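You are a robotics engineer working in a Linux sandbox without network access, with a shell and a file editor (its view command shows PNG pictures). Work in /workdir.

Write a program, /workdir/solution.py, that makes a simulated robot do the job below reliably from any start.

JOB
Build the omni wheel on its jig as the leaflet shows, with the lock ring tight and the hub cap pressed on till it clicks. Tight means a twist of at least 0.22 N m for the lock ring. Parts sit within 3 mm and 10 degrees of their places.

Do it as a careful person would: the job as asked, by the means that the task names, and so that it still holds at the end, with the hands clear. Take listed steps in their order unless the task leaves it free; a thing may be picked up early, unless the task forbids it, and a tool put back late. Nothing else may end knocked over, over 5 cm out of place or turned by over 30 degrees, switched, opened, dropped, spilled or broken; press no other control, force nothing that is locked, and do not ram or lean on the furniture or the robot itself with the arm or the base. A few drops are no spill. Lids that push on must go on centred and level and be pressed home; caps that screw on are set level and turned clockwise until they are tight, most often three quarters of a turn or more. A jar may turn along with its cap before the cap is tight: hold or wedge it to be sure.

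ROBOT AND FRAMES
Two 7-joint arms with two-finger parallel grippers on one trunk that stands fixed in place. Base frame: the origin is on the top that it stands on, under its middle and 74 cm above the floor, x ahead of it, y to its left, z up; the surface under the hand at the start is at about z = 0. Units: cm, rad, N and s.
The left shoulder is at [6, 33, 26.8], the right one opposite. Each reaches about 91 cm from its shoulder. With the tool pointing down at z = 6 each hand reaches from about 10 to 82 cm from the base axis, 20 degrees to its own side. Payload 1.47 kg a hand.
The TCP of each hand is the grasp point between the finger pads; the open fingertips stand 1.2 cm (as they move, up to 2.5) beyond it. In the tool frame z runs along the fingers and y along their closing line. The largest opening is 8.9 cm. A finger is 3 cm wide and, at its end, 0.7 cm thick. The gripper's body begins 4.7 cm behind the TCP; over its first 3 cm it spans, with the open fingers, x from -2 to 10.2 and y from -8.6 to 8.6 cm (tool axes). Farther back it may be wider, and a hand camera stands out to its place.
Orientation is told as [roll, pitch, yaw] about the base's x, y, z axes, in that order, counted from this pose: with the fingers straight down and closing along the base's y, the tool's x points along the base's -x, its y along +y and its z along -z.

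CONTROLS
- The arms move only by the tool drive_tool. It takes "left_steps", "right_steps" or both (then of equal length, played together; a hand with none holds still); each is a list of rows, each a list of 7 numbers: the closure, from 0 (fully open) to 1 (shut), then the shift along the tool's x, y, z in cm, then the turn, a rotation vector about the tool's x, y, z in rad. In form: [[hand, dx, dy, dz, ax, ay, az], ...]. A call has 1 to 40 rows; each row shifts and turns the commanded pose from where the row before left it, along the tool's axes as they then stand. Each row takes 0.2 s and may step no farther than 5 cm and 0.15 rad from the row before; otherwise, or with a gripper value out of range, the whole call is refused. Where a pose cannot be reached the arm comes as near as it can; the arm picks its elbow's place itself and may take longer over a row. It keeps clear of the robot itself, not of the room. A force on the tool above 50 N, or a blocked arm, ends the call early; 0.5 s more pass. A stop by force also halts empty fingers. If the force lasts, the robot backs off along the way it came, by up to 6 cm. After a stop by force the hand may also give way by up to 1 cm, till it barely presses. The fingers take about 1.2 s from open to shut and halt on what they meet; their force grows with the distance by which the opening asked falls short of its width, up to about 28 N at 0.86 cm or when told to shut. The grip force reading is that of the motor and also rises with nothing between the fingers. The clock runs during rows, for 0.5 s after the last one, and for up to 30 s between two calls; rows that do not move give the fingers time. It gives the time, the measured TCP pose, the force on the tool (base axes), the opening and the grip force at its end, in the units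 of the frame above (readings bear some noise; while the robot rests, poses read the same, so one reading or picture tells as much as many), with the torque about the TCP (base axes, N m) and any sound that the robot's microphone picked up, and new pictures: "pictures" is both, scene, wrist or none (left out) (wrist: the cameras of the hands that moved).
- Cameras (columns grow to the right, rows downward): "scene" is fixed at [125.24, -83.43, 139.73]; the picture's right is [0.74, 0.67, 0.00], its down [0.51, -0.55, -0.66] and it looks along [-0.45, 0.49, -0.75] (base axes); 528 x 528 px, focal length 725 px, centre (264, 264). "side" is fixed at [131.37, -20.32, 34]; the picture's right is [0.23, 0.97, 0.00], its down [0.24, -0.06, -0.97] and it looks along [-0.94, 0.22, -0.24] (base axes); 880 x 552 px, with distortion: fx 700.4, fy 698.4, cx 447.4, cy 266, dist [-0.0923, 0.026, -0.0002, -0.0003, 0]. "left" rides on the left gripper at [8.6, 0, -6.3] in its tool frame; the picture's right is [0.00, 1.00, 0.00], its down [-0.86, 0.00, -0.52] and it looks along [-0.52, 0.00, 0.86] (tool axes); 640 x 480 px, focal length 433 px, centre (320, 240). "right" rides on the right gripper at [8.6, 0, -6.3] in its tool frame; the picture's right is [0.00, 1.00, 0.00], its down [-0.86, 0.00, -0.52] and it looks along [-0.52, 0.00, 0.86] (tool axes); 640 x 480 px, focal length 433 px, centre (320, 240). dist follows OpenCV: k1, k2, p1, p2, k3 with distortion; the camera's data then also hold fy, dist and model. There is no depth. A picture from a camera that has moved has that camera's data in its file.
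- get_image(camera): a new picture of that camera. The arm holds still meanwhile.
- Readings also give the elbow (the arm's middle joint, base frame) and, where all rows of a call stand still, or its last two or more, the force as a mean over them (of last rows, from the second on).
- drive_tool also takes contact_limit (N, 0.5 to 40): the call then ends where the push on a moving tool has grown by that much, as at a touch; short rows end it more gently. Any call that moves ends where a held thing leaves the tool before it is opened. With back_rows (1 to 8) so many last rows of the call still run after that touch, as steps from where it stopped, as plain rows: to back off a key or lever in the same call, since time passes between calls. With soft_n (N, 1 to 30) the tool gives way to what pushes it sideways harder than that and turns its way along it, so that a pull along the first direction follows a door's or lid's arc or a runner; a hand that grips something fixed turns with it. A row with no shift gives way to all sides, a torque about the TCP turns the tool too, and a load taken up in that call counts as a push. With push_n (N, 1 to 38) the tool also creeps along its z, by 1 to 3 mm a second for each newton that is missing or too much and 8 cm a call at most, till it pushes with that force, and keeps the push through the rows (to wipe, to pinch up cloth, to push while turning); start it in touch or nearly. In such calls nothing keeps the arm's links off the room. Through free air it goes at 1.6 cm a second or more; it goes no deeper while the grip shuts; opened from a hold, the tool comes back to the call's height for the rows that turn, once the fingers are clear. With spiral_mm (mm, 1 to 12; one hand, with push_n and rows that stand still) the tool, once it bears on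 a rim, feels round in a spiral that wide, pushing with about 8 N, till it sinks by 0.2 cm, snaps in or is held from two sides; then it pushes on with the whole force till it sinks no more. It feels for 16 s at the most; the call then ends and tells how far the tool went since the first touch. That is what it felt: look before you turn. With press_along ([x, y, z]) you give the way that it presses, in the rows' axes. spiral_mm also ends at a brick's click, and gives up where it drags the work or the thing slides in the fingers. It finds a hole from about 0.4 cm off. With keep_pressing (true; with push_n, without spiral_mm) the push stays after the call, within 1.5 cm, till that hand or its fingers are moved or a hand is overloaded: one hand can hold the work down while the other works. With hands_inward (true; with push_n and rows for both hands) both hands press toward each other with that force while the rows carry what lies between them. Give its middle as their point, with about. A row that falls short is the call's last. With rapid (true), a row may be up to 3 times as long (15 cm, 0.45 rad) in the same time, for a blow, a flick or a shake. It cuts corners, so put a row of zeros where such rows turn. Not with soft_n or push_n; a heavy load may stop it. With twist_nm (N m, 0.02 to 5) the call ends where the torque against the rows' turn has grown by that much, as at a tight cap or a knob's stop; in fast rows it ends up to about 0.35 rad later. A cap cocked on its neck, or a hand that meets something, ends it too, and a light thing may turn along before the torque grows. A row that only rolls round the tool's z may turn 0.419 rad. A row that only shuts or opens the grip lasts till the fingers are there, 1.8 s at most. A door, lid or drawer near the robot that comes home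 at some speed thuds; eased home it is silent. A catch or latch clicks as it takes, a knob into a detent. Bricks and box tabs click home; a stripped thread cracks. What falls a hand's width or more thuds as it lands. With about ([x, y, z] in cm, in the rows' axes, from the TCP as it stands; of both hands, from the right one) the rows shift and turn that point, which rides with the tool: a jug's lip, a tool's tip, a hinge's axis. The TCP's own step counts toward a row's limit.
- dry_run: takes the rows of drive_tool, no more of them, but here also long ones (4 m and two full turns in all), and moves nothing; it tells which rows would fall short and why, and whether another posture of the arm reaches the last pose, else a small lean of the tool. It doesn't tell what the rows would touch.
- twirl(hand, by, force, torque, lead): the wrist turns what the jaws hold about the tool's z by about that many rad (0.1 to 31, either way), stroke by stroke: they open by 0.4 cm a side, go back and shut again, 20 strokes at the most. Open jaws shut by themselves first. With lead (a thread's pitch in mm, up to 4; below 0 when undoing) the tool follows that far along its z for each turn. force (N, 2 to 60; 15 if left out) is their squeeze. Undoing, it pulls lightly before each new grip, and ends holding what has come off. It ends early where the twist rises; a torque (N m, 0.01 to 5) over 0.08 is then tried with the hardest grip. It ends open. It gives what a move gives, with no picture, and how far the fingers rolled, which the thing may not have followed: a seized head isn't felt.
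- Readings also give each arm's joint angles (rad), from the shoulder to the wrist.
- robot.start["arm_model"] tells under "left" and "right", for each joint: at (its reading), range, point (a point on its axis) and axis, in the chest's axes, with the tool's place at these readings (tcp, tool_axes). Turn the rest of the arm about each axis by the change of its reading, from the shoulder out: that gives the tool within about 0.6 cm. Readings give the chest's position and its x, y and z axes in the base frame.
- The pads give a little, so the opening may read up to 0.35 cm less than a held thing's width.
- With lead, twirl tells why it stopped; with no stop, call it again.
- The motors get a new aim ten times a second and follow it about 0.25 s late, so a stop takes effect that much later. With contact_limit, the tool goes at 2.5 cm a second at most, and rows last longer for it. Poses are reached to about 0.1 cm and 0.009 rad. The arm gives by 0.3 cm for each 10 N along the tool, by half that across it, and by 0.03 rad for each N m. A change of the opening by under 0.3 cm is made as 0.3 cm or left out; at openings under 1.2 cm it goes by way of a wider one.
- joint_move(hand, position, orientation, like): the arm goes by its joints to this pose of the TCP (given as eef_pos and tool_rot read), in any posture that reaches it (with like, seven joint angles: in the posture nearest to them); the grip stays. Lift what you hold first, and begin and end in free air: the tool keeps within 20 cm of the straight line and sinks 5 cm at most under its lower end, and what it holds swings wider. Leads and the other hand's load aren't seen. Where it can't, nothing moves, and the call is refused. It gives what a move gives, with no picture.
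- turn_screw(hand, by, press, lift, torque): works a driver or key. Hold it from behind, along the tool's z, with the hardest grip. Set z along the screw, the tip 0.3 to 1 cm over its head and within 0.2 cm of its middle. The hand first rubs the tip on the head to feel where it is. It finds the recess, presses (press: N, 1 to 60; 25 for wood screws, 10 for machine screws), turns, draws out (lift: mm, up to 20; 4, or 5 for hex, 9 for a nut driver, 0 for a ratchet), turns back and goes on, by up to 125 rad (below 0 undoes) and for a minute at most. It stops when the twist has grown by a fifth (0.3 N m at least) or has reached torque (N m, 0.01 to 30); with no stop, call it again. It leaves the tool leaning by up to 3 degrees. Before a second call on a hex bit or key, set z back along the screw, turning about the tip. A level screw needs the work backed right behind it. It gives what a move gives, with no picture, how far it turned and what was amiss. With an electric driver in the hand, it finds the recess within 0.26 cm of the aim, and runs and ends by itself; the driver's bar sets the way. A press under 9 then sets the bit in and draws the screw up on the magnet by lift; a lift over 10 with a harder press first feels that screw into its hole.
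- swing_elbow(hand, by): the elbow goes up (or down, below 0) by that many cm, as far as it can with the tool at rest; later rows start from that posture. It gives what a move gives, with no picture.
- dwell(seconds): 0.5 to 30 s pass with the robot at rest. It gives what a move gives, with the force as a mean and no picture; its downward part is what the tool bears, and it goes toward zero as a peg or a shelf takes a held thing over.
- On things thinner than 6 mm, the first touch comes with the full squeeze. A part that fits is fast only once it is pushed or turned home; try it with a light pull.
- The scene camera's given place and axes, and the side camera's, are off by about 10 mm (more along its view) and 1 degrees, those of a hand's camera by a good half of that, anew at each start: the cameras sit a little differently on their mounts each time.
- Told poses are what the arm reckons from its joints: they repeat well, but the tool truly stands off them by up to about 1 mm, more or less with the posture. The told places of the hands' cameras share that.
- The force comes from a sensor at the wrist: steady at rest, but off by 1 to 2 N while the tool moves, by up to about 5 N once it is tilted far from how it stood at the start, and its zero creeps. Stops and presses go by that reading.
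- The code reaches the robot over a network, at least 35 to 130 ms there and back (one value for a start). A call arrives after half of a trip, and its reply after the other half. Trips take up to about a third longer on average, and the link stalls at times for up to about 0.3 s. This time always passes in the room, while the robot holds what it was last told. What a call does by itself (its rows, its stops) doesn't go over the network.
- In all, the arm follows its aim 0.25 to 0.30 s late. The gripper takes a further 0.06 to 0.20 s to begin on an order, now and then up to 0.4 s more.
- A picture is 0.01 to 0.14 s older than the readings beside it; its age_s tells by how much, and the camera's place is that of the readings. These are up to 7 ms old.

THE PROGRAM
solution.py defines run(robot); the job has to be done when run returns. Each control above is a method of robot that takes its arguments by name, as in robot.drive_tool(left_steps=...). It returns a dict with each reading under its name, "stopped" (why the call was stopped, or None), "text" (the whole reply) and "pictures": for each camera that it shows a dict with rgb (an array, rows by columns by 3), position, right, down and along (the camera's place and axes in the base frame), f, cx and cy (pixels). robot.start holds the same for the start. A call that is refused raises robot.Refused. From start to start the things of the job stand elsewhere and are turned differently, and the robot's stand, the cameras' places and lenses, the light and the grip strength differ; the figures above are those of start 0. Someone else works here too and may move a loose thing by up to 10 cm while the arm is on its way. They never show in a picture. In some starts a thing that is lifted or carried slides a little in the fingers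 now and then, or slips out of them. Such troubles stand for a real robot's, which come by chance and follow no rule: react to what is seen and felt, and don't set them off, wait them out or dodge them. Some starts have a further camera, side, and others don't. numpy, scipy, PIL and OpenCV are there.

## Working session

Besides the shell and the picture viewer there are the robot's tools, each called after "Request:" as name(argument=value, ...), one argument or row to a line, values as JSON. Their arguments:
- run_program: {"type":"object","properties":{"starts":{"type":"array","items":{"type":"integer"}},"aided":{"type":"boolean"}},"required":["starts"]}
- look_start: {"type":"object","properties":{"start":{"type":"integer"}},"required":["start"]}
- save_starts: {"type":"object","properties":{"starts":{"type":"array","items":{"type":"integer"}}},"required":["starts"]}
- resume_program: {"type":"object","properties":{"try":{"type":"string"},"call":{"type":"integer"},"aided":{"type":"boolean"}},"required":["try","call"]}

Start 0 reads:
clock: 0.0
left_eef_pos: [41.48, 20.59, 26.58]
left_tool_rot: [0.0, 0.0, 0.0]
left_wrist_force: [0.0, 0.0, 0.0]
left_ft_torque: [0.0, 0.0, 0.0]
left_grip_width: 8.88
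left_grip_force: 0.0
left_joint angles: [0.421, -0.339, -0.073, 2.272, -0.026, 1.208, -2.782]
left_elbow: [1.79, 35.31, 56.21]
right_eef_pos: [42.02, -19.42, 31.61]
right_tool_rot: [-0.002, -0.002, 0.002]
right_wrist_force: [0.0, 0.0, 0.0]
right_ft_torque: [0.0, 0.0, 0.0]
right_grip_width: 8.88
right_grip_force: 0.1
right_joint angles: [1.422, -0.531, -0.833, 2.094, -0.389, 1.433, -2.423]
right_elbow: [8.11, -45.19, 53.92]
chest position: [-0.0, -0.01, 26.79]
chest axes: [[1.0, 0.0004, 0.0], [-0.0004, 1.0, 0.0], [0.0, 0.0, 1.0]]
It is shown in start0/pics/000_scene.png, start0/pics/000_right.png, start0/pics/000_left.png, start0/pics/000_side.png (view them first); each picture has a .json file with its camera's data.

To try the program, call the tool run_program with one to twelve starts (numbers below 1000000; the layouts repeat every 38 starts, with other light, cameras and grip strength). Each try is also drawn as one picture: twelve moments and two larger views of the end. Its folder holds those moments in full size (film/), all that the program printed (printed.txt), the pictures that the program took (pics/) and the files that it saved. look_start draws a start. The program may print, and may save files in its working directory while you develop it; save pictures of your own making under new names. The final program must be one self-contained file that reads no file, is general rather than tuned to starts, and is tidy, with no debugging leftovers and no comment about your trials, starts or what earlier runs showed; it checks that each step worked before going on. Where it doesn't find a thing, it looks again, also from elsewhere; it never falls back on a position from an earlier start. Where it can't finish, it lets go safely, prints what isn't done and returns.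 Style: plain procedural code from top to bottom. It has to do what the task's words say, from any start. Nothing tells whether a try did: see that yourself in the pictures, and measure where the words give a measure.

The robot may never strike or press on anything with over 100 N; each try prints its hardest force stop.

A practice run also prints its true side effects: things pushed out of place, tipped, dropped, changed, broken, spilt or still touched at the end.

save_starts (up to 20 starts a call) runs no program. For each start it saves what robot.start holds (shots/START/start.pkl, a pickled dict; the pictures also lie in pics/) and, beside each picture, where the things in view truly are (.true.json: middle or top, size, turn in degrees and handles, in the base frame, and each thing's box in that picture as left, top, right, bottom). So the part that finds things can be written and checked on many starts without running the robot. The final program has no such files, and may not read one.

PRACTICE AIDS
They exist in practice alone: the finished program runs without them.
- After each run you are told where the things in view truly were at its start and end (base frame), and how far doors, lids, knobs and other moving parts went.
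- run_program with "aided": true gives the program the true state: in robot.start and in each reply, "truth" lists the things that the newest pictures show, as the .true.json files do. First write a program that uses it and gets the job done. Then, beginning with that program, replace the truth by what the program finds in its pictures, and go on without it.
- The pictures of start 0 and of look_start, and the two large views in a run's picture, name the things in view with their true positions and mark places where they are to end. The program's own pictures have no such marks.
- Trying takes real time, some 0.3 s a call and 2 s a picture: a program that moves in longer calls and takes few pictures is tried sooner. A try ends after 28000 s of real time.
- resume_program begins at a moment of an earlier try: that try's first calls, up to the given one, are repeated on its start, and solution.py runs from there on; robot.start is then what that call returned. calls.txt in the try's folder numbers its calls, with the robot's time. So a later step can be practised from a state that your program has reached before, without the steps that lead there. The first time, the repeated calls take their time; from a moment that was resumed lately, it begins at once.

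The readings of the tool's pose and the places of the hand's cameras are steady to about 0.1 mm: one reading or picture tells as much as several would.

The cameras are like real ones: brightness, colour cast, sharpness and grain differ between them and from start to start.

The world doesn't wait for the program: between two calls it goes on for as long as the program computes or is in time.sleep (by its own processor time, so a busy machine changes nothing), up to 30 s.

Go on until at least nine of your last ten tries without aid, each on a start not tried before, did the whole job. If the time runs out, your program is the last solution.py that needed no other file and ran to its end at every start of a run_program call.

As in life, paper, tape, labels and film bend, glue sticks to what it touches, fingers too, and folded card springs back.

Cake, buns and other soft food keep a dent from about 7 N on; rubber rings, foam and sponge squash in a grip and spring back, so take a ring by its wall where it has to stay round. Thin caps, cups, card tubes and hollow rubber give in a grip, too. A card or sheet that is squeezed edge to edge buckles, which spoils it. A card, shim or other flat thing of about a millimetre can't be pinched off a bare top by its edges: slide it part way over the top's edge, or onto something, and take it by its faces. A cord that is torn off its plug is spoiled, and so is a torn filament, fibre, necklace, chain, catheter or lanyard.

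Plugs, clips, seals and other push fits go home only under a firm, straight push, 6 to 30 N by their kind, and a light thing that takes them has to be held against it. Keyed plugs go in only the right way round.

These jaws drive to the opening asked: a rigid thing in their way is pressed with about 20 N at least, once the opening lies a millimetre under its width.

```bash
cd /workdir; ls -laR . | head -50; for f in start0/pics/*.json; do echo $f; cat $f; echo; done
```

```text
.:
total 16
drwxr-xr-x  4 agent agent 4096 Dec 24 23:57 .
drwxr-xr-x 22 root  root  4096 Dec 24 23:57 ..
drwxr-xr-x  2 agent agent 4096 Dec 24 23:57 pics
drwxr-xr-x  3 agent agent 4096 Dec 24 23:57 start0

./pics:
total 8
drwxr-xr-x 2 agent agent 4096 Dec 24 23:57 .
drwxr-xr-x 4 agent agent 4096 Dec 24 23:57 ..

./start0:
total 12
drwxr-xr-x 3 agent agent 4096 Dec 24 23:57 .
drwxr-xr-x 4 agent agent 4096 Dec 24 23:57 ..
drwxr-xr-x 2 agent agent 4096 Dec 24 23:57 pics

./start0/pics:
total 1760
drwxr-xr-x 2 agent agent   4096 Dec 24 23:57 .
drwxr-xr-x 3 agent agent   4096 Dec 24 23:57 ..
-rw-r--r-- 1 agent agent    190 Jan  1  1970 000_left.json
-rw-r--r-- 1 agent agent 469983 Jan  1  1970 000_left.png
-rw-r--r-- 1 agent agent    195 Jan  1  1970 000_right.json
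-rw-r--r-- 1 agent agent 348423 Jan  1  1970 000_right.png
-rw-r--r-- 1 agent agent    197 Jan  1  1970 000_scene.json
-rw-r--r-- 1 agent agent 432398 Jan  1  1970 000_scene.png
-rw-r--r-- 1 agent agent    271 Jan  1  1970 000_side.json
-rw-r--r-- 1 agent agent 518784 Jan  1  1970 000_side.png
start0/pics/000_left.json
{"position": [32.88, 20.63, 32.87], "right": [-0.0001, 1.0, 0.0003], "down": [0.8562, -0.0, 0.5166], "along": [0.5166, 0.0002, -0.8562], "f": 433.1, "cx": 320.0, "cy": 240.0, "age_s": 0.022}
start0/pics/000_right.json
{"position": [33.39, -19.42, 37.83], "right": [-0.0017, 1.0, -0.0014], "down": [0.8557, 0.0022, 0.5174], "along": [0.5174, -0.0003, -0.8557], "f": 433.1, "cx": 320.0, "cy": 240.0, "age_s": 0.044}
start0/pics/000_scene.json
{"position": [125.24, -83.43, 139.73], "right": [0.7381, 0.6747, 0.0], "down": [0.5066, -0.5541, -0.6606], "along": [-0.4457, 0.4875, -0.7508], "f": 725.3, "cx": 264.0, "cy": 264.0, "age_s": 0.059}
start0/pics/000_side.json
{"position": [131.37, -20.32, 34.0], "right": [0.2284, 0.9736, 0.0], "down": [0.2367, -0.0555, -0.97], "along": [-0.9444, 0.2215, -0.2431], "f": 700.4, "cx": 447.4, "cy": 266.0, "fy": 698.4, "dist": [-0.0923, 0.026, -0.0002, -0.0003, 0], "model": "radial", "age_s": 0.08}
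```

View /workdir/start0/pics/000_scene.png

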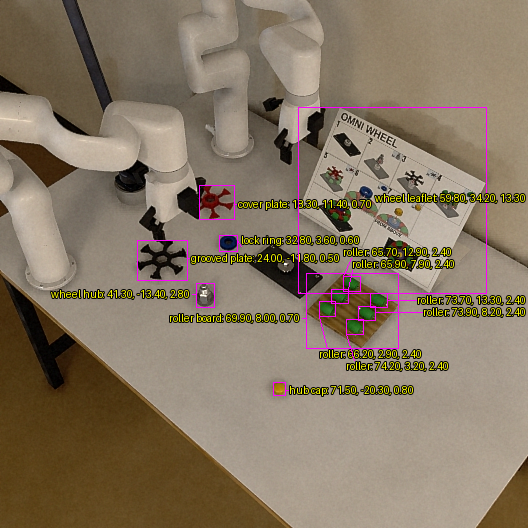

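View /workdir/start0/pics/000_right.png

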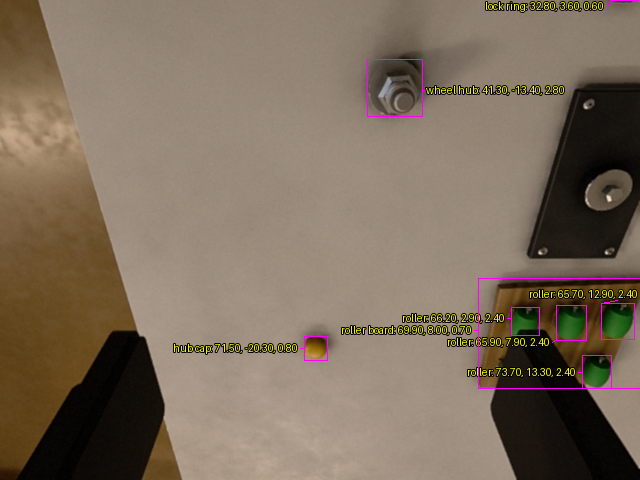

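View /workdir/start0/pics/000_left.png

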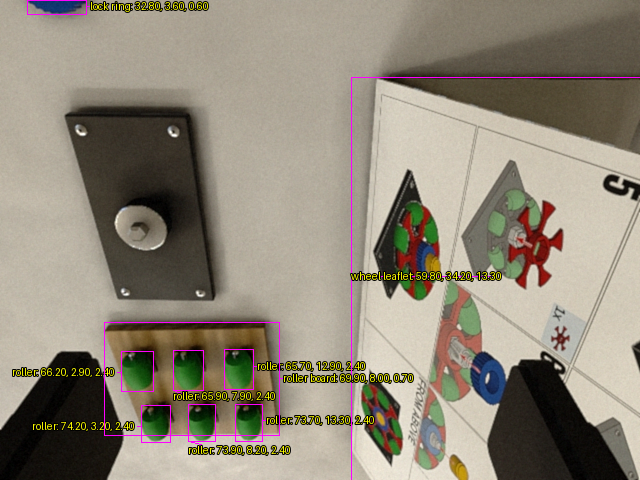

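View /workdir/start0/pics/000_side.png

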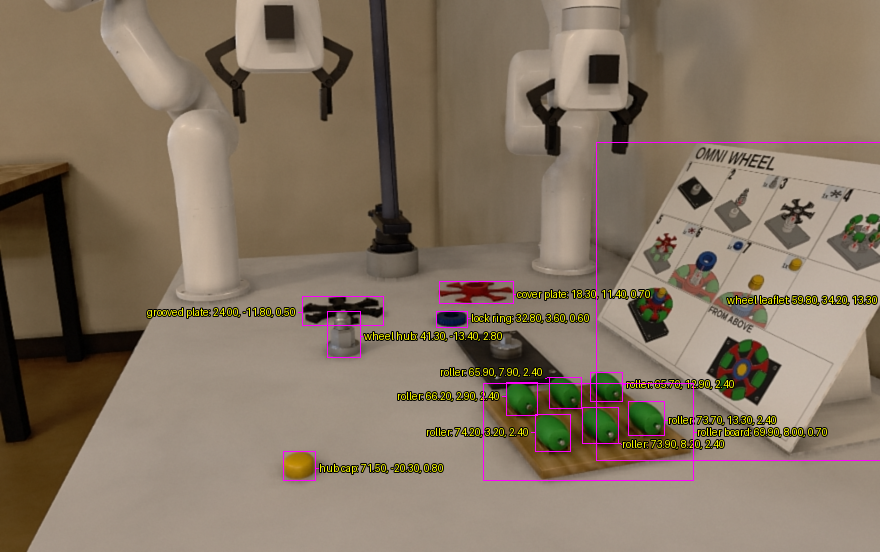

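Request:
save_starts(
  starts=[0,1,2,3,4,5,6,7,8,9,10,11,12,13,14,15,16,17,18,19],
)

```text
shots/0: start.pkl, pics/000_scene.true.json, pics/000_right.true.json, pics/000_left.true.json, pics/000_side.true.json
shots/1: start.pkl, pics/000_scene.true.json, pics/000_right.true.json, pics/000_left.true.json, pics/000_side.true.json
shots/2: start.pkl, pics/000_scene.true.json, pics/000_right.true.json, pics/000_left.true.json, pics/000_side.true.json
shots/3: start.pkl, pics/000_scene.true.json, pics/000_right.true.json, pics/000_left.true.json, pics/000_side.true.json
shots/4: start.pkl, pics/000_scene.true.json, pics/000_right.true.json, pics/000_left.true.json, pics/000_side.true.json
shots/5: start.pkl, pics/000_scene.true.json, pics/000_right.true.json, pics/000_left.true.json, pics/000_side.true.json
shots/6: start.pkl, pics/000_scene.true.json, pics/000_right.true.json, pics/000_left.true.json, pics/000_side.true.json
shots/7: start.pkl, pics/000_scene.true.json, pics/000_right.true.json, pics/000_left.true.json, pics/000_side.true.json
shots/8: start.pkl, pics/000_scene.true.json, pics/000_right.true.json, pics/000_left.true.json, pics/000_side.true.json
shots/9: start.pkl, pics/000_scene.true.json, pics/000_right.true.json, pics/000_left.true.json, pics/000_side.true.json
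shots/10: start.pkl, pics/000_scene.true.json, pics/000_right.true.json, pics/000_left.true.json, pics/000_side.true.json
shots/11: start.pkl, pics/000_scene.true.json, pics/000_right.true.json, pics/000_left.true.json, pics/000_side.true.json
shots/12: start.pkl, pics/000_scene.true.json, pics/000_right.true.json, pics/000_left.true.json, pics/000_side.true.json
shots/13: start.pkl, pics/000_scene.true.json, pics/000_right.true.json, pics/000_left.true.json, pics/000_side.true.json
shots/14: start.pkl, pics/000_scene.true.json, pics/000_right.true.json, pics/000_left.true.json, pics/000_side.true.json
shots/15: start.pkl, pics/000_scene.true.json, pics/000_right.true.json, pics/000_left.true.json, pics/000_side.true.json
shots/16: start.pkl, pics/000_scene.true.json, pics/000_right.true.json, pics/000_left.true.json, pics/000_side.true.json
shots/17: start.pkl, pics/000_scene.true.json, pics/000_right.true.json, pics/000_left.true.json, pics/000_side.true.json
shots/18: start.pkl, pics/000_scene.true.json, pics/000_right.true.json, pics/000_left.true.json, pics/000_side.true.json
shots/19: start.pkl, pics/000_scene.true.json, pics/000_right.true.json, pics/000_left.true.json, pics/000_side.true.json
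```

Request:
save_starts(
  starts=[20,21,22,23,24,25,26,27,28,29,30,31,32,33,34,35,36,37],
)

```text
shots/20: start.pkl, pics/000_scene.true.json, pics/000_right.true.json, pics/000_left.true.json, pics/000_side.true.json
shots/21: start.pkl, pics/000_scene.true.json, pics/000_right.true.json, pics/000_left.true.json, pics/000_side.true.json
shots/22: start.pkl, pics/000_scene.true.json, pics/000_right.true.json, pics/000_left.true.json, pics/000_side.true.json
shots/23: start.pkl, pics/000_scene.true.json, pics/000_right.true.json, pics/000_left.true.json, pics/000_side.true.json
shots/24: start.pkl, pics/000_scene.true.json, pics/000_right.true.json, pics/000_left.true.json, pics/000_side.true.json
shots/25: start.pkl, pics/000_scene.true.json, pics/000_right.true.json, pics/000_left.true.json, pics/000_side.true.json
shots/26: start.pkl, pics/000_scene.true.json, pics/000_right.true.json, pics/000_left.true.json, pics/000_side.true.json
shots/27: start.pkl, pics/000_scene.true.json, pics/000_right.true.json, pics/000_left.true.json, pics/000_side.true.json
shots/28: start.pkl, pics/000_scene.true.json, pics/000_right.true.json, pics/000_left.true.json, pics/000_side.true.json
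shots/29: start.pkl, pics/000_scene.true.json, pics/000_right.true.json, pics/000_left.true.json, pics/000_side.true.json
shots/30: start.pkl, pics/000_scene.true.json, pics/000_right.true.json, pics/000_left.true.json, pics/000_side.true.json
shots/31: start.pkl, pics/000_scene.true.json, pics/000_right.true.json, pics/000_left.true.json, pics/000_side.true.json
shots/32: start.pkl, pics/000_scene.true.json, pics/000_right.true.json, pics/000_left.true.json, pics/000_side.true.json
shots/33: start.pkl, pics/000_scene.true.json, pics/000_right.true.json, pics/000_left.true.json, pics/000_side.true.json
shots/34: start.pkl, pics/000_scene.true.json, pics/000_right.true.json, pics/000_left.true.json, pics/000_side.true.json
shots/35: start.pkl, pics/000_scene.true.json, pics/000_right.true.json, pics/000_left.true.json, pics/000_side.true.json
shots/36: start.pkl, pics/000_scene.true.json, pics/000_right.true.json, pics/000_left.true.json, pics/000_side.true.json
shots/37: start.pkl, pics/000_scene.true.json, pics/000_right.true.json, pics/000_left.true.json, pics/000_side.true.json
```

```bash
cd /workdir; ls shots/0 shots/0/pics; cat shots/0/pics/000_scene.true.json; echo; python3 -c "
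import pickle
s=pickle.load(open('shots/0/start.pkl','rb'))
for k,v in s.items():
    if k=='pictures':
        for c,p in v.items(): print(c,{a:(b if a!='rgb' else b.shape) for a,b in p.items()})
    else: print(k,repr(v))
"; nproc; free -g; python3 -V; python3 -c "import cv2,scipy,numpy;print(cv2.__version__,scipy.__version__,numpy.__version__)"; pip list 2>/dev/null | head -50
```

```text
shots/0:
pics
start.pkl

shots/0/pics:
000_left.json
000_left.png
000_left.true.json
000_right.json
000_right.png
000_right.true.json
000_scene.json
000_scene.png
000_scene.true.json
000_side.json
000_side.png
000_side.true.json
{"time_s": 0.0, "things": [{"name": "wheel hub", "centre": [41.3, -13.4, 2.8], "size": [4.3, 4.3, 5.6], "yaw": 65.0, "tilt": 0, "foot_top_z": [0.0, 5.6], "box": [196, 283, 214, 307]}, {"name": "grooved plate", "centre": [24.0, -11.8, 0.5], "size": [12.0, 12.6, 0.9], "yaw": -27.0, "tilt": 0, "foot_top_z": [0.0, 0.9], "box": [137, 240, 187, 280]}, {"name": "cover plate", "centre": [18.3, 11.4, 0.7], "size": [12.0, 12.6, 1.4], "yaw": -5.0, "tilt": 0, "foot_top_z": [0.0, 1.4], "box": [199, 185, 234, 219]}, {"name": "roller", "centre": [66.2, 2.9, 2.4], "size": [2.7, 2.7, 4.6], "yaw": -87.0, "tilt": 90, "foot_top_z": [1.0, 3.7], "box": [319, 301, 335, 316]}, {"name": "roller", "centre": [74.2, 3.2, 2.4], "size": [2.7, 2.7, 4.6], "yaw": 93.0, "tilt": 90, "foot_top_z": [1.0, 3.7], "box": [346, 319, 363, 334]}, {"name": "roller", "centre": [65.9, 7.9, 2.4], "size": [2.7, 2.7, 4.6], "yaw": -87.0, "tilt": 90, "foot_top_z": [1.0, 3.7], "box": [331, 289, 348, 303]}, {"name": "roller", "centre": [73.9, 8.2, 2.4], "size": [2.7, 2.7, 4.6], "yaw": 93.0, "tilt": 90, "foot_top_z": [1.0, 3.7], "box": [358, 306, 375, 320]}, {"name": "roller", "centre": [65.7, 12.9, 2.4], "size":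 [2.7, 2.7, 4.6], "yaw": -87.0, "tilt": 90, "foot_top_z": [1.0, 3.7], "box": [343, 276, 360, 291]}, {"name": "roller", "centre": [73.7, 13.3, 2.4], "size": [2.7, 2.7, 4.6], "yaw": -87.0, "tilt": 90, "foot_top_z": [1.0, 3.7], "box": [370, 293, 387, 307]}, {"name": "lock ring", "centre": [32.8, 3.6, 0.6], "size": [4.6, 4.6, 1.1], "yaw": 109.0, "tilt": 0, "foot_top_z": [0.0, 1.1], "box": [219, 235, 237, 251]}, {"name": "hub cap", "centre": [71.5, -20.3, 0.8], "size": [2.8, 2.8, 1.5], "yaw": -43.0, "tilt": 0, "foot_top_z": [0.0, 1.5], "box": [273, 382, 285, 395]}, {"name": "wheel leaflet", "centre": [59.8, 34.2, 13.3], "size": [42.0, 19.3, 26.5], "yaw": 0.0, "tilt": 0, "foot_top_z": [0.0, 26.5], "box": [298, 107, 486, 293]}, {"name": "roller board", "centre": [69.9, 8.0, 0.7], "size": [16.0, 15.6, 1.4], "yaw": 3.0, "tilt": 0, "foot_top_z": [0.0, 1.4], "box": [306, 273, 398, 348]}]}
stopped None
text 'clock: 0.0\nleft_eef_pos: [41.48, 20.59, 26.58]\nleft_tool_rot: [0.0, 0.0, 0.0]\nleft_wrist_force: [0.0, 0.0, 0.0]\nleft_ft_torque: [0.0, 0.0, 0.0]\nleft_grip_width: 8.88\nleft_grip_force: 0.0\nleft_joint angles: [0.421, -0.339, -0.073, 2.272, -0.026, 1.208, -2.782]\nleft_elbow: [1.79, 35.31, 56.21]\nright_eef_pos: [42.02, -19.42, 31.61]\nright_tool_rot: [-0.002, -0.002, 0.002]\nright_wrist_force: [0.0, 0.0, 0.0]\nright_ft_torque: [0.0, 0.0, 0.0]\nright_grip_width: 8.88\nright_grip_force: 0.1\nright_joint angles: [1.422, -0.531, -0.833, 2.094, -0.389, 1.433, -2.423]\nright_elbow: [8.11, -45.19, 53.92]\nchest position: [-0.0, -0.01, 26.79]\nchest axes: [[1.0, 0.0004, 0.0], [-0.0004, 1.0, 0.0], [0.0, 0.0, 1.0]]'
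clock 0.0
left_eef_pos [41.48, 20.59, 26.58]
left_tool_rot [0.0, 0.0, 0.0]
left_wrist_force [0.0, 0.0, 0.0]
left_ft_torque [0.0, 0.0, 0.0]
left_grip_width 8.88
left_grip_force 0.0
left_joint angles [0.421, -0.339, -0.073, 2.272, -0.026, 1.208, -2.782]
left_elbow [1.79, 35.31, 56.21]
right_eef_pos [42.02, -19.42, 31.61]
right_tool_rot [-0.002, -0.002, 0.002]
right_wrist_force [0.0, 0.0, 0.0]
right_ft_torque [0.0, 0.0, 0.0]
right_grip_width 8.88
right_grip_force 0.1
right_joint angles [1.422, -0.531, -0.833, 2.094, -0.389, 1.433, -2.423]
right_elbow [8.11, -45.19, 53.92]
chest position [-0.0, -0.01, 26.79]
chest axes [[1.0, 0.0004, 0.0], [-0.0004, 1.0, 0.0], [0.0, 0.0, 1.0]]
scene {'position': array([125.24, -83.43, 139.73]), 'right': array([0.7381, 0.6747, 0.    ]), 'down': array([ 0.5066, -0.5541, -0.6606]), 'along': array([-0.4457,  0.4875, -0.7508]), 'f': 725.3, 'cx': 264.0, 'cy': 264.0, 'age_s': 0.059, 'rgb': (528, 528, 3)}
right {'position': array([ 33.39, -19.42,  37.83]), 'right': array([-0.0017,  1.    , -0.0014]), 'down': array([0.8557, 0.0022, 0.5174]), 'along': array([ 5.174e-01, -3.000e-04, -8.557e-01]), 'f': 433.1, 'cx': 320.0, 'cy': 240.0, 'age_s': 0.044, 'rgb': (480, 640, 3)}
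left {'position': array([32.88, 20.63, 32.87]), 'right': array([-1.e-04,  1.e+00,  3.e-04]), 'down': array([ 0.8562, -0.    ,  0.5166]), 'along': array([ 5.166e-01,  2.000e-04, -8.562e-01]), 'f': 433.1, 'cx': 320.0, 'cy': 240.0, 'age_s': 0.022, 'rgb': (480, 640, 3)}
side {'position': array([131.37, -20.32,  34.  ]), 'right': array([0.2284, 0.9736, 0.    ]), 'down': array([ 0.2367, -0.0555, -0.97  ]), 'along': array([-0.9444,  0.2215, -0.2431]), 'f': 700.4, 'cx': 447.4, 'cy': 266.0, 'fy': 698.4, 'dist': array([-0.0923,  0.026 , -0.0002, -0.0003,  0.    ]), 'model': 'radial', 'age_s': 0.08, 'rgb': (552, 880, 3)}
arm_model {'left': {'at': [0.42028, -0.33894, -0.07348, 2.27224, -0.02601, 1.20742, -2.78188], 'range': [[-3.05433, 3.05433], [-2.02458, 2.05949], [-3.05433, 3.05433], [-0.05236, 3.15905], [-3.05433, 3.05433], [-1.65806, 3.10669], [-3.05433, 3.05433]], 'point': [[6.0, 33.0, 0.0], [6.0, 33.0, 0.0], [-2.89, 36.97, 27.64], [1.77, 35.31, 29.38], [34.38, 23.25, 24.45], [34.38, 23.25, 24.45], [41.49, 20.57, 14.75]], 'axis': [[0.0, 0.0, -1.0], [0.408, 0.913, 0.0], [0.3035, -0.1356, -0.9431], [0.3436, 0.9388, -0.0244], [-0.8748, 0.3294, 0.3553], [0.3524, 0.9359, -0.0001], [0.0, 0.0001, 1.0]], 'slides': [False, False, False, False, False, False, False], 'tcp': [41.49, 20.57, -0.23], 'tool_axes': [[-1.0, 0.0004, 0.0], [0.0004, 1.0, -0.0001], [0.0, -0.0001, -1.0]]}, 'right': {'at': [1.42297, -0.53006, -0.83287, 2.09474, -0.38921, 1.43344, -2.42252], 'range': [[-3.05433, 3.05433], [-2.02458, 2.05949], [-3.05433, 3.05433], [-0.05236, 3.15905], [-3.05433, 3.05433], [-1.65806, 3.10669], [-3.05433, 3.05433]], 'point': [[6.0, -33.0, 0.0], [6.0, -33.0, 0.0], [3.82, -47.65, 25.28], [8.11, -45.21, 27.07], [36.29, -24.4, 29.48], [36.29, -24.4, 29.48], [42.02, -19.4, 19.78]], 'axis': [[0.0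, 0.0, 1.0], [-0.9891, 0.1473, 0.0], [-0.0745, -0.5001, 0.8628], [-0.5714, 0.7304, 0.3741], [0.7449, 0.6529, -0.137], [-0.6594, 0.7518, -0.002], [0.0012, -0.0016, -1.0]], 'slides': [False, False, False, False, False, False, False], 'tcp': [42.03, -19.43, 4.8], 'tool_axes': [[-1.0, -0.001, -0.0012], [-0.001, 1.0, -0.0016], [0.0012, -0.0016, -1.0]]}}
2
               total        used        free      shared  buff/cache   available
Mem:               3           0           3           0           0           3
Swap:              0           0           0
Python 3.13.15
4.12.0 1.16.1 2.3.5
```

```bash
cd /workdir; cat > sheet.py <<'E'
import sys, cv2, numpy as np
def sheet(files, out, cols, scale=1.0, labels=None):
    ims=[]
    for i,f in enumerate(files):
        im=cv2.imread(f) if isinstance(f,str) else f.copy()
        if scale!=1: im=cv2.resize(im,None,fx=scale,fy=scale,interpolation=cv2.INTER_AREA if scale<1 else cv2.INTER_CUBIC)
        lab = labels[i] if labels else (f if isinstance(f,str) else '')
        cv2.putText(im,str(lab)[-40:],(4,16),0,0.5,(0,255,255),1)
        ims.append(im)
    h=max(i.shape[0] for i in ims); w=max(i.shape[1] for i in ims)
    rows=(len(ims)+cols-1)//cols
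    S=np.zeros((rows*h,cols*w,3),np.uint8)
    for k,im in enumerate(ims):
        S[(k//cols)*h:(k//cols)*h+im.shape[0],(k%cols)*w:(k%cols)*w+im.shape[1]]=im
    cv2.imwrite(out,S)
if __name__=='__main__':
    sheet(sys.argv[4:],sys.argv[1],int(sys.argv[2]),float(sys.argv[3]))
E
python3 sheet.py /tmp/a.png 4 0.9 $(for i in 1 2 3 4 5 6 7 8 9 10 11 12; do echo shots/$i/pics/000_scene.png; done)
python3 - <<'E'
import json,pickle
for s in range(38):
    T={}
    rs=[]
    for c in ['scene','side','left','right']:
        try: t=json.load(open(f'shots/{s}/pics/000_{c}.true.json'))['things']
        except Exception as e: continue
        for x in t:
            if x['name']=='roller':
                if x['centre'] not in rs: rs.append(x['centre'])
            else: T[x['name']]=x
    st=pickle.load(open(f'shots/{s}/start.pkl','rb'))
    print(s,len(rs),' '.join(f"{k.split()[-1][:4] if 'plate' not in k else k[:4]}({v['centre'][0]:.0f},{v['centre'][1]:.0f},{v['yaw']:.0f})" for k,v in T.items()))
print()
for s in range(38):
    t=json.load(open(f'shots/{s}/pics/000_scene.true.json'))['things']
    seen=set();o=[]
    for x in t:
        if x['name'] in seen: continue
        seen.add(x['name']); o.append(str(x['size'])+str(x['foot_top_z'][0]))
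    st=pickle.load(open(f'shots/{s}/start.pkl','rb'))
    print(s,' '.join(o).replace(', ',','))
E
```

```text
0 6 hub(41,-13,65) groo(24,-12,-27) cove(18,11,-5) ring(33,4,109) cap(72,-20,-43) leaf(60,34,0) boar(70,8,3)
1 6 hub(32,15,-154) groo(-9,18,-15) cove(19,27,134) ring(49,-1,31) cap(12,6,-99) leaf(52,21,-44) boar(39,-23,-22)
2 6 hub(38,-23,-166) groo(16,9,93) cove(35,17,51) ring(10,-24,73) cap(8,-8,-58) leaf(56,-22,-91) boar(29,-46,-101)
3 6 hub(52,8,-104) groo(86,14,125) cove(82,-8,17) ring(23,-10,40) cap(63,-13,-66) leaf(42,-35,177) boar(34,8,-177)
4 6 hub(41,-28,-114) groo(18,-14,-102) cove(36,-6,-96) ring(26,-40,118) cap(18,-40,94) leaf(57,-35,-91) boar(31,-56,-106)
5 6 hub(41,-18,141) groo(71,11,45) cove(78,-14,-116) ring(25,-18,-146) cap(54,9,125) leaf(42,-34,-180) boar(28,-3,154)
6 6 hub(19,-10,81) groo(10,14,111) cove(32,3,-66) ring(29,-31,-22) cap(17,-24,-113) leaf(55,-16,-89) boar(21,-46,-78)
7 6 hub(28,-15,44) groo(37,11,-68) cove(55,28,-130) ring(50,-24,150) cap(38,-18,60) leaf(69,-6,-85) boar(33,-35,-111)
8 6 hub(74,4,101) groo(54,16,68) cove(86,-6,-156) ring(28,16,-124) cap(72,-6,-167) leaf(56,-36,-180) boar(29,-12,-142)
9 6 hub(24,-31,152) groo(1,14,-104) cove(29,1,-153) ring(10,-22,-13) cap(37,-33,-145) leaf(53,-28,-93)
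10 6 hub(10,-10,113) groo(15,7,-4) cove(40,2,3) ring(33,-33,67) cap(10,-53,21) leaf(49,-30,-92) boar(26,-47,-90)
11 6 hub(20,-33,-158) groo(29,8,78) cove(21,-14,-64) ring(28,-35,-127) cap(43,-47,72) leaf(65,-32,-86) boar(27,-50,-90)
12 6 hub(21,-21,-5) groo(36,21,-98) cove(28,-2,-72) ring(8,-47,46) cap(46,-30,-67) leaf(61,-24,-89)
13 6 hub(29,15,-74) groo(0,17,30) cove(28,32,-48) ring(28,-34,7) cap(44,2,-40) leaf(57,11,-43) boar(56,-26,-14)
14 6 hub(7,-14,120) groo(16,-2,97) cove(35,-2,153) ring(43,-20,80) cap(43,-43,-116) boar(17,-55,-56) leaf(62,-28,-91)
15 6 hub(21,-25,103) groo(33,7,29) cove(18,-12,101) ring(22,-58,99) cap(30,-61,16) leaf(54,-38,-95)
16 6 hub(43,19,68) groo(69,0,-127) cove(85,-11,88) ring(61,-19,-38) cap(42,-20,-157) leaf(50,-36,178) boar(17,-10,-147)
17 6 hub(37,-25,31) groo(19,-3,-59) cove(26,24,90) ring(36,-40,103) cap(55,-14,-175) boar(61,-31,-10) leaf(65,7,-41)
18 6 hub(30,-32,-124) groo(27,25,166) cove(52,17,-166) ring(12,-20,-77) cap(38,-32,37) leaf(58,-17,-102)
19 6 hub(17,-4,77) groo(24,17,-89) cove(33,-2,-34) ring(6,-23,100) cap(40,-23,-23) leaf(56,-34,-87) boar(24,-44,-127)
20 6 hub(31,21,127) groo(-10,19,12) cove(13,14,-107) ring(18,-9,66) cap(16,0,39) leaf(52,22,-45) boar(38,-21,-17)
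21 6 hub(37,-18,17) groo(26,18,-163) cove(44,7,98) ring(11,-17,-161) cap(35,-32,44) leaf(57,-25,-91)
22 6 hub(16,-22,40) groo(22,3,-41) cove(27,25,105) ring(47,-42,-171) cap(31,-26,34) leaf(54,-13,-97) boar(29,-40,-97)
23 6 hub(38,9,-7) groo(-10,19,-135) cove(11,16,-141) ring(32,15,35) cap(38,-7,35) leaf(48,23,-47) boar(49,-19,-55)
24 6 hub(33,-19,68) groo(7,15,-63) cove(27,24,-49) ring(44,-10,15) cap(38,-26,-83) leaf(59,9,-46) boar(56,-25,-58)
25 6 hub(24,1,159) groo(42,56,26) cove(54,33,-18) ring(25,32,126) cap(42,-2,-86) boar(37,-15,-87) leaf(67,-1,-89)
26 6 hub(17,-3,77) groo(15,12,83) cove(39,-1,174) ring(2,-13,131) cap(26,-8,-118) boar(17,-50,-64) leaf(47,-37,-89)
27 6 hub(41,-14,-104) groo(18,-4,178) cove(36,5,-115) ring(15,-42,120) cap(46,-27,-134) leaf(60,-29,-88) boar(36,-47,-60)
28 6 hub(6,13,-41) groo(-8,21,20) cove(18,22,83) ring(28,-24,96) cap(49,-29,157) leaf(53,19,-42) boar(48,-8,-27)
29 6 hub(53,14,-9) groo(73,0,-62) cove(75,-21,95) ring(46,-18,-94) cap(28,-11,105) leaf(43,-36,180) boar(32,6,154)
30 6 hub(28,-14,-103) groo(22,19,-50) cove(54,30,-27) ring(28,-2,146) cap(53,-19,-24) leaf(70,-11,-92) boar(31,-30,-112)
31 6 hub(16,-1,96) groo(29,12,-77) cove(38,30,-138) ring(31,-14,-66) cap(42,10,-60) leaf(68,-10,-94) boar(29,-28,-89)
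32 6 hub(41,-24,86) groo(28,-6,162) cove(48,-2,53) ring(42,-43,-105) cap(30,-69,-170) leaf(61,-37,-89)
33 6 hub(15,9,9) groo(-4,16,52) cove(19,26,-153) ring(42,7,163) cap(20,-25,-158) boar(53,-18,-58) leaf(55,18,-45)
34 6 hub(42,-30,-128) groo(22,12,-73) cove(52,15,161) ring(22,-6,-84) cap(44,-44,-98) leaf(65,-19,-90)
35 6 hub(26,-13,-164) groo(-5,15,-140) cove(18,25,-72) ring(16,-20,71) cap(46,0,104) leaf(54,16,-40) boar(46,-17,-48)
36 6 hub(29,10,-170) groo(26,42,10) cove(50,30,74) ring(33,26,-127) cap(53,0,-63) leaf(70,17,-92) boar(34,-14,-101)
37 6 hub(48,-19,144) groo(27,11,-65) cove(53,13,13) ring(21,-20,-98) cap(26,-12,-133) boar(40,-42,-120) leaf(65,-28,-93)

0 [4.3,4.3,5.6]0.0 [12.0,12.6,0.9]0.0 [12.0,12.6,1.4]0.0 [2.7,2.7,4.6]1.0 [4.6,4.6,1.1]0.0 [2.8,2.8,1.5]0.0 [42.0,19.3,26.5]0.0 [16.0,15.6,1.4]0.0
1 [4.3,4.3,5.6]0.0 [12.0,12.6,0.9]0.0 [12.0,12.6,1.4]0.0 [2.7,2.7,4.6]1.0 [4.6,4.6,1.1]0.0 [2.8,2.8,1.5]0.0 [42.0,19.3,26.5]0.0 [16.0,15.6,1.4]0.0
2 [4.3,4.3,5.6]0.0 [12.0,12.6,0.9]0.0 [12.0,12.6,1.4]0.0 [2.7,2.7,4.6]1.0 [4.6,4.6,1.1]0.0 [2.8,2.8,1.5]0.0 [42.0,19.3,26.5]0.0 [16.0,15.6,1.4]0.0
3 [4.3,4.3,5.6]0.0 [12.0,12.6,0.9]0.0 [12.0,12.6,1.4]0.0 [2.7,2.7,4.6]1.0 [4.6,4.6,1.1]0.0 [2.8,2.8,1.5]0.0 [42.0,19.3,26.5]0.0 [16.0,15.6,1.4]0.0
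4 [4.3,4.3,5.6]0.0 [12.0,12.6,0.9]0.0 [12.0,12.6,1.4]0.0 [2.7,2.7,4.6]1.0 [4.6,4.6,1.1]0.0 [2.8,2.8,1.5]0.0 [42.0,19.3,26.5]0.0 [16.0,15.6,1.4]0.0
5 [4.3,4.3,5.6]0.0 [12.0,12.6,0.9]0.0 [12.0,12.6,1.4]0.0 [2.7,2.7,4.6]1.0 [4.6,4.6,1.1]0.0 [2.8,2.8,1.5]0.0 [42.0,19.3,26.5]0.0 [16.0,15.6,1.4]0.0
6 [4.3,4.3,5.6]0.0 [12.0,12.6,0.9]0.0 [12.0,12.6,1.4]0.0 [2.7,2.7,4.6]1.0 [4.6,4.6,1.1]0.0 [2.8,2.8,1.5]0.0 [42.0,19.3,26.5]0.0 [16.0,15.6,1.4]0.0
7 [4.3,4.3,5.6]0.0 [12.0,12.6,0.9]0.0 [12.0,12.6,1.4]0.0 [2.7,2.7,4.6]1.0 [4.6,4.6,1.1]0.0 [2.8,2.8,1.5]0.0 [42.0,19.3,26.5]0.0 [16.0,15.6,1.4]0.0
8 [4.3,4.3,5.6]0.0 [12.0,12.6,0.9]0.0 [12.0,12.6,1.4]0.0 [2.7,2.7,4.6]1.0 [4.6,4.6,1.1]0.0 [2.8,2.8,1.5]0.0 [42.0,19.3,26.5]0.0 [16.0,15.6,1.4]0.0
9 [4.3,4.3,5.6]0.0 [12.0,12.6,0.9]0.0 [12.0,12.6,1.4]0.0 [2.7,2.7,4.6]1.0 [4.6,4.6,1.1]0.0 [2.8,2.8,1.5]0.0 [42.0,19.3,26.5]0.0
10 [4.3,4.3,5.6]0.0 [12.0,12.6,0.9]0.0 [12.0,12.6,1.4]0.0 [2.7,2.7,4.6]1.0 [4.6,4.6,1.1]0.0 [2.8,2.8,1.5]0.0 [42.0,19.3,26.5]0.0 [16.0,15.6,1.4]0.0
11 [4.3,4.3,5.6]0.0 [12.0,12.6,0.9]0.0 [12.0,12.6,1.4]0.0 [2.7,2.7,4.6]1.0 [4.6,4.6,1.1]0.0 [2.8,2.8,1.5]0.0 [42.0,19.3,26.5]0.0 [16.0,15.6,1.4]0.0
12 [4.3,4.3,5.6]0.0 [12.0,12.6,0.9]0.0 [12.0,12.6,1.4]0.0 [2.7,2.7,4.6]1.0 [4.6,4.6,1.1]0.0 [2.8,2.8,1.5]0.0 [42.0,19.3,26.5]0.0
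13 [4.3,4.3,5.6]0.0 [12.0,12.6,0.9]0.0 [12.0,12.6,1.4]0.0 [2.7,2.7,4.6]1.0 [4.6,4.6,1.1]0.0 [2.8,2.8,1.5]0.0 [42.0,19.3,26.5]0.0 [16.0,15.6,1.4]0.0
14 [4.3,4.3,5.6]0.0 [12.0,12.6,0.9]0.0 [12.0,12.6,1.4]0.0 [2.7,2.7,4.6]1.0 [4.6,4.6,1.1]0.0 [2.8,2.8,1.5]0.0 [16.0,15.6,1.4]0.0 [42.0,19.3,26.5]0.0
15 [4.3,4.3,5.6]0.0 [12.0,12.6,0.9]0.0 [12.0,12.6,1.4]0.0 [2.7,2.7,4.6]1.0 [4.6,4.6,1.1]0.0 [2.8,2.8,1.5]0.0 [42.0,19.3,26.5]0.0
16 [4.3,4.3,5.6]0.0 [12.0,12.6,0.9]0.0 [12.0,12.6,1.4]0.0 [2.7,2.7,4.6]1.0 [4.6,4.6,1.1]0.0 [2.8,2.8,1.5]0.0 [42.0,19.3,26.5]0.0 [16.0,15.6,1.4]0.0
17 [4.3,4.3,5.6]0.0 [12.0,12.6,0.9]0.0 [12.0,12.6,1.4]0.0 [2.7,2.7,4.6]1.0 [4.6,4.6,1.1]0.0 [2.8,2.8,1.5]0.0 [16.0,15.6,1.4]0.0 [42.0,19.3,26.5]0.0
18 [4.3,4.3,5.6]0.0 [12.0,12.6,0.9]0.0 [12.0,12.6,1.4]0.0 [2.7,2.7,4.6]1.0 [4.6,4.6,1.1]0.0 [2.8,2.8,1.5]0.0 [42.0,19.3,26.5]0.0
19 [4.3,4.3,5.6]0.0 [12.0,12.6,0.9]0.0 [12.0,12.6,1.4]0.0 [2.7,2.7,4.6]1.0 [4.6,4.6,1.1]0.0 [2.8,2.8,1.5]0.0 [42.0,19.3,26.5]0.0 [16.0,15.6,1.4]0.0
20 [4.3,4.3,5.6]0.0 [12.0,12.6,0.9]0.0 [12.0,12.6,1.4]0.0 [2.7,2.7,4.6]1.0 [4.6,4.6,1.1]0.0 [2.8,2.8,1.5]0.0 [42.0,19.3,26.5]0.0 [16.0,15.6,1.4]0.0
21 [4.3,4.3,5.6]0.0 [12.0,12.6,0.9]0.0 [12.0,12.6,1.4]0.0 [2.7,2.7,4.6]1.0 [4.6,4.6,1.1]0.0 [2.8,2.8,1.5]0.0 [42.0,19.3,26.5]0.0
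22 [4.3,4.3,5.6]0.0 [12.0,12.6,0.9]0.0 [12.0,12.6,1.4]0.0 [2.7,2.7,4.6]1.0 [4.6,4.6,1.1]0.0 [2.8,2.8,1.5]0.0 [42.0,19.3,26.5]0.0 [16.0,15.6,1.4]0.0
23 [4.3,4.3,5.6]0.0 [12.0,12.6,0.9]0.0 [12.0,12.6,1.4]0.0 [2.7,2.7,4.6]1.0 [4.6,4.6,1.1]0.0 [2.8,2.8,1.5]0.0 [42.0,19.3,26.5]0.0 [16.0,15.6,1.4]0.0
24 [4.3,4.3,5.6]0.0 [12.0,12.6,0.9]0.0 [12.0,12.6,1.4]0.0 [2.7,2.7,4.6]1.0 [4.6,4.6,1.1]0.0 [2.8,2.8,1.5]0.0 [42.0,19.3,26.5]0.0 [16.0,15.6,1.4]0.0
25 [4.3,4.3,5.6]0.0 [12.0,12.6,0.9]0.0 [12.0,12.6,1.4]0.0 [2.7,2.7,4.6]1.0 [4.6,4.6,1.1]0.0 [2.8,2.8,1.5]0.0 [16.0,15.6,1.4]0.0 [42.0,19.3,26.5]0.0
26 [4.3,4.3,5.6]0.0 [12.0,12.6,0.9]0.0 [12.0,12.6,1.4]0.0 [2.7,2.7,4.6]1.0 [4.6,4.6,1.1]0.0 [2.8,2.8,1.5]0.0 [16.0,15.6,1.4]0.0 [42.0,19.3,26.5]0.0
27 [4.3,4.3,5.6]0.0 [12.0,12.6,0.9]0.0 [12.0,12.6,1.4]0.0 [2.7,2.7,4.6]1.0 [4.6,4.6,1.1]0.0 [2.8,2.8,1.5]0.0 [42.0,19.3,26.5]0.0 [16.0,15.6,1.4]0.0
28 [4.3,4.3,5.6]0.0 [12.0,12.6,0.9]0.0 [12.0,12.6,1.4]0.0 [2.7,2.7,4.6]1.0 [4.6,4.6,1.1]0.0 [2.8,2.8,1.5]0.0 [42.0,19.3,26.5]0.0 [16.0,15.6,1.4]0.0
29 [4.3,4.3,5.6]0.0 [12.0,12.6,0.9]0.0 [12.0,12.6,1.4]0.0 [2.7,2.7,4.6]1.0 [4.6,4.6,1.1]0.0 [2.8,2.8,1.5]0.0 [42.0,19.3,26.5]0.0 [16.0,15.6,1.4]0.0
30 [4.3,4.3,5.6]0.0 [12.0,12.6,0.9]0.0 [12.0,12.6,1.4]0.0 [2.7,2.7,4.6]1.0 [4.6,4.6,1.1]0.0 [2.8,2.8,1.5]0.0 [42.0,19.3,26.5]0.0 [16.0,15.6,1.4]0.0
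31 [4.3,4.3,5.6]0.0 [12.0,12.6,0.9]0.0 [12.0,12.6,1.4]0.0 [2.7,2.7,4.6]1.0 [4.6,4.6,1.1]0.0 [2.8,2.8,1.5]0.0 [42.0,19.3,26.5]0.0 [16.0,15.6,1.4]0.0
32 [4.3,4.3,5.6]0.0 [12.0,12.6,0.9]0.0 [12.0,12.6,1.4]0.0 [2.7,2.7,4.6]1.0 [4.6,4.6,1.1]0.0 [2.8,2.8,1.5]0.0 [42.0,19.3,26.5]0.0
33 [4.3,4.3,5.6]0.0 [12.0,12.6,0.9]0.0 [12.0,12.6,1.4]0.0 [2.7,2.7,4.6]1.0 [4.6,4.6,1.1]0.0 [2.8,2.8,1.5]0.0 [16.0,15.6,1.4]0.0 [42.0,19.3,26.5]0.0
34 [4.3,4.3,5.6]0.0 [12.0,12.6,0.9]0.0 [12.0,12.6,1.4]0.0 [2.7,2.7,4.6]1.0 [4.6,4.6,1.1]0.0 [2.8,2.8,1.5]0.0 [42.0,19.3,26.5]0.0
35 [4.3,4.3,5.6]0.0 [12.0,12.6,0.9]0.0 [12.0,12.6,1.4]0.0 [2.7,2.7,4.6]1.0 [4.6,4.6,1.1]0.0 [2.8,2.8,1.5]0.0 [42.0,19.3,26.5]0.0 [16.0,15.6,1.4]0.0
36 [4.3,4.3,5.6]0.0 [12.0,12.6,0.9]0.0 [12.0,12.6,1.4]0.0 [2.7,2.7,4.6]1.0 [4.6,4.6,1.1]0.0 [2.8,2.8,1.5]0.0 [42.0,19.3,26.5]0.0 [16.0,15.6,1.4]0.0
37 [4.3,4.3,5.6]0.0 [12.0,12.6,0.9]0.0 [12.0,12.6,1.4]0.0 [2.7,2.7,4.6]1.0 [4.6,4.6,1.1]0.0 [2.8,2.8,1.5]0.0 [16.0,15.6,1.4]0.0 [42.0,19.3,26.5]0.0
```

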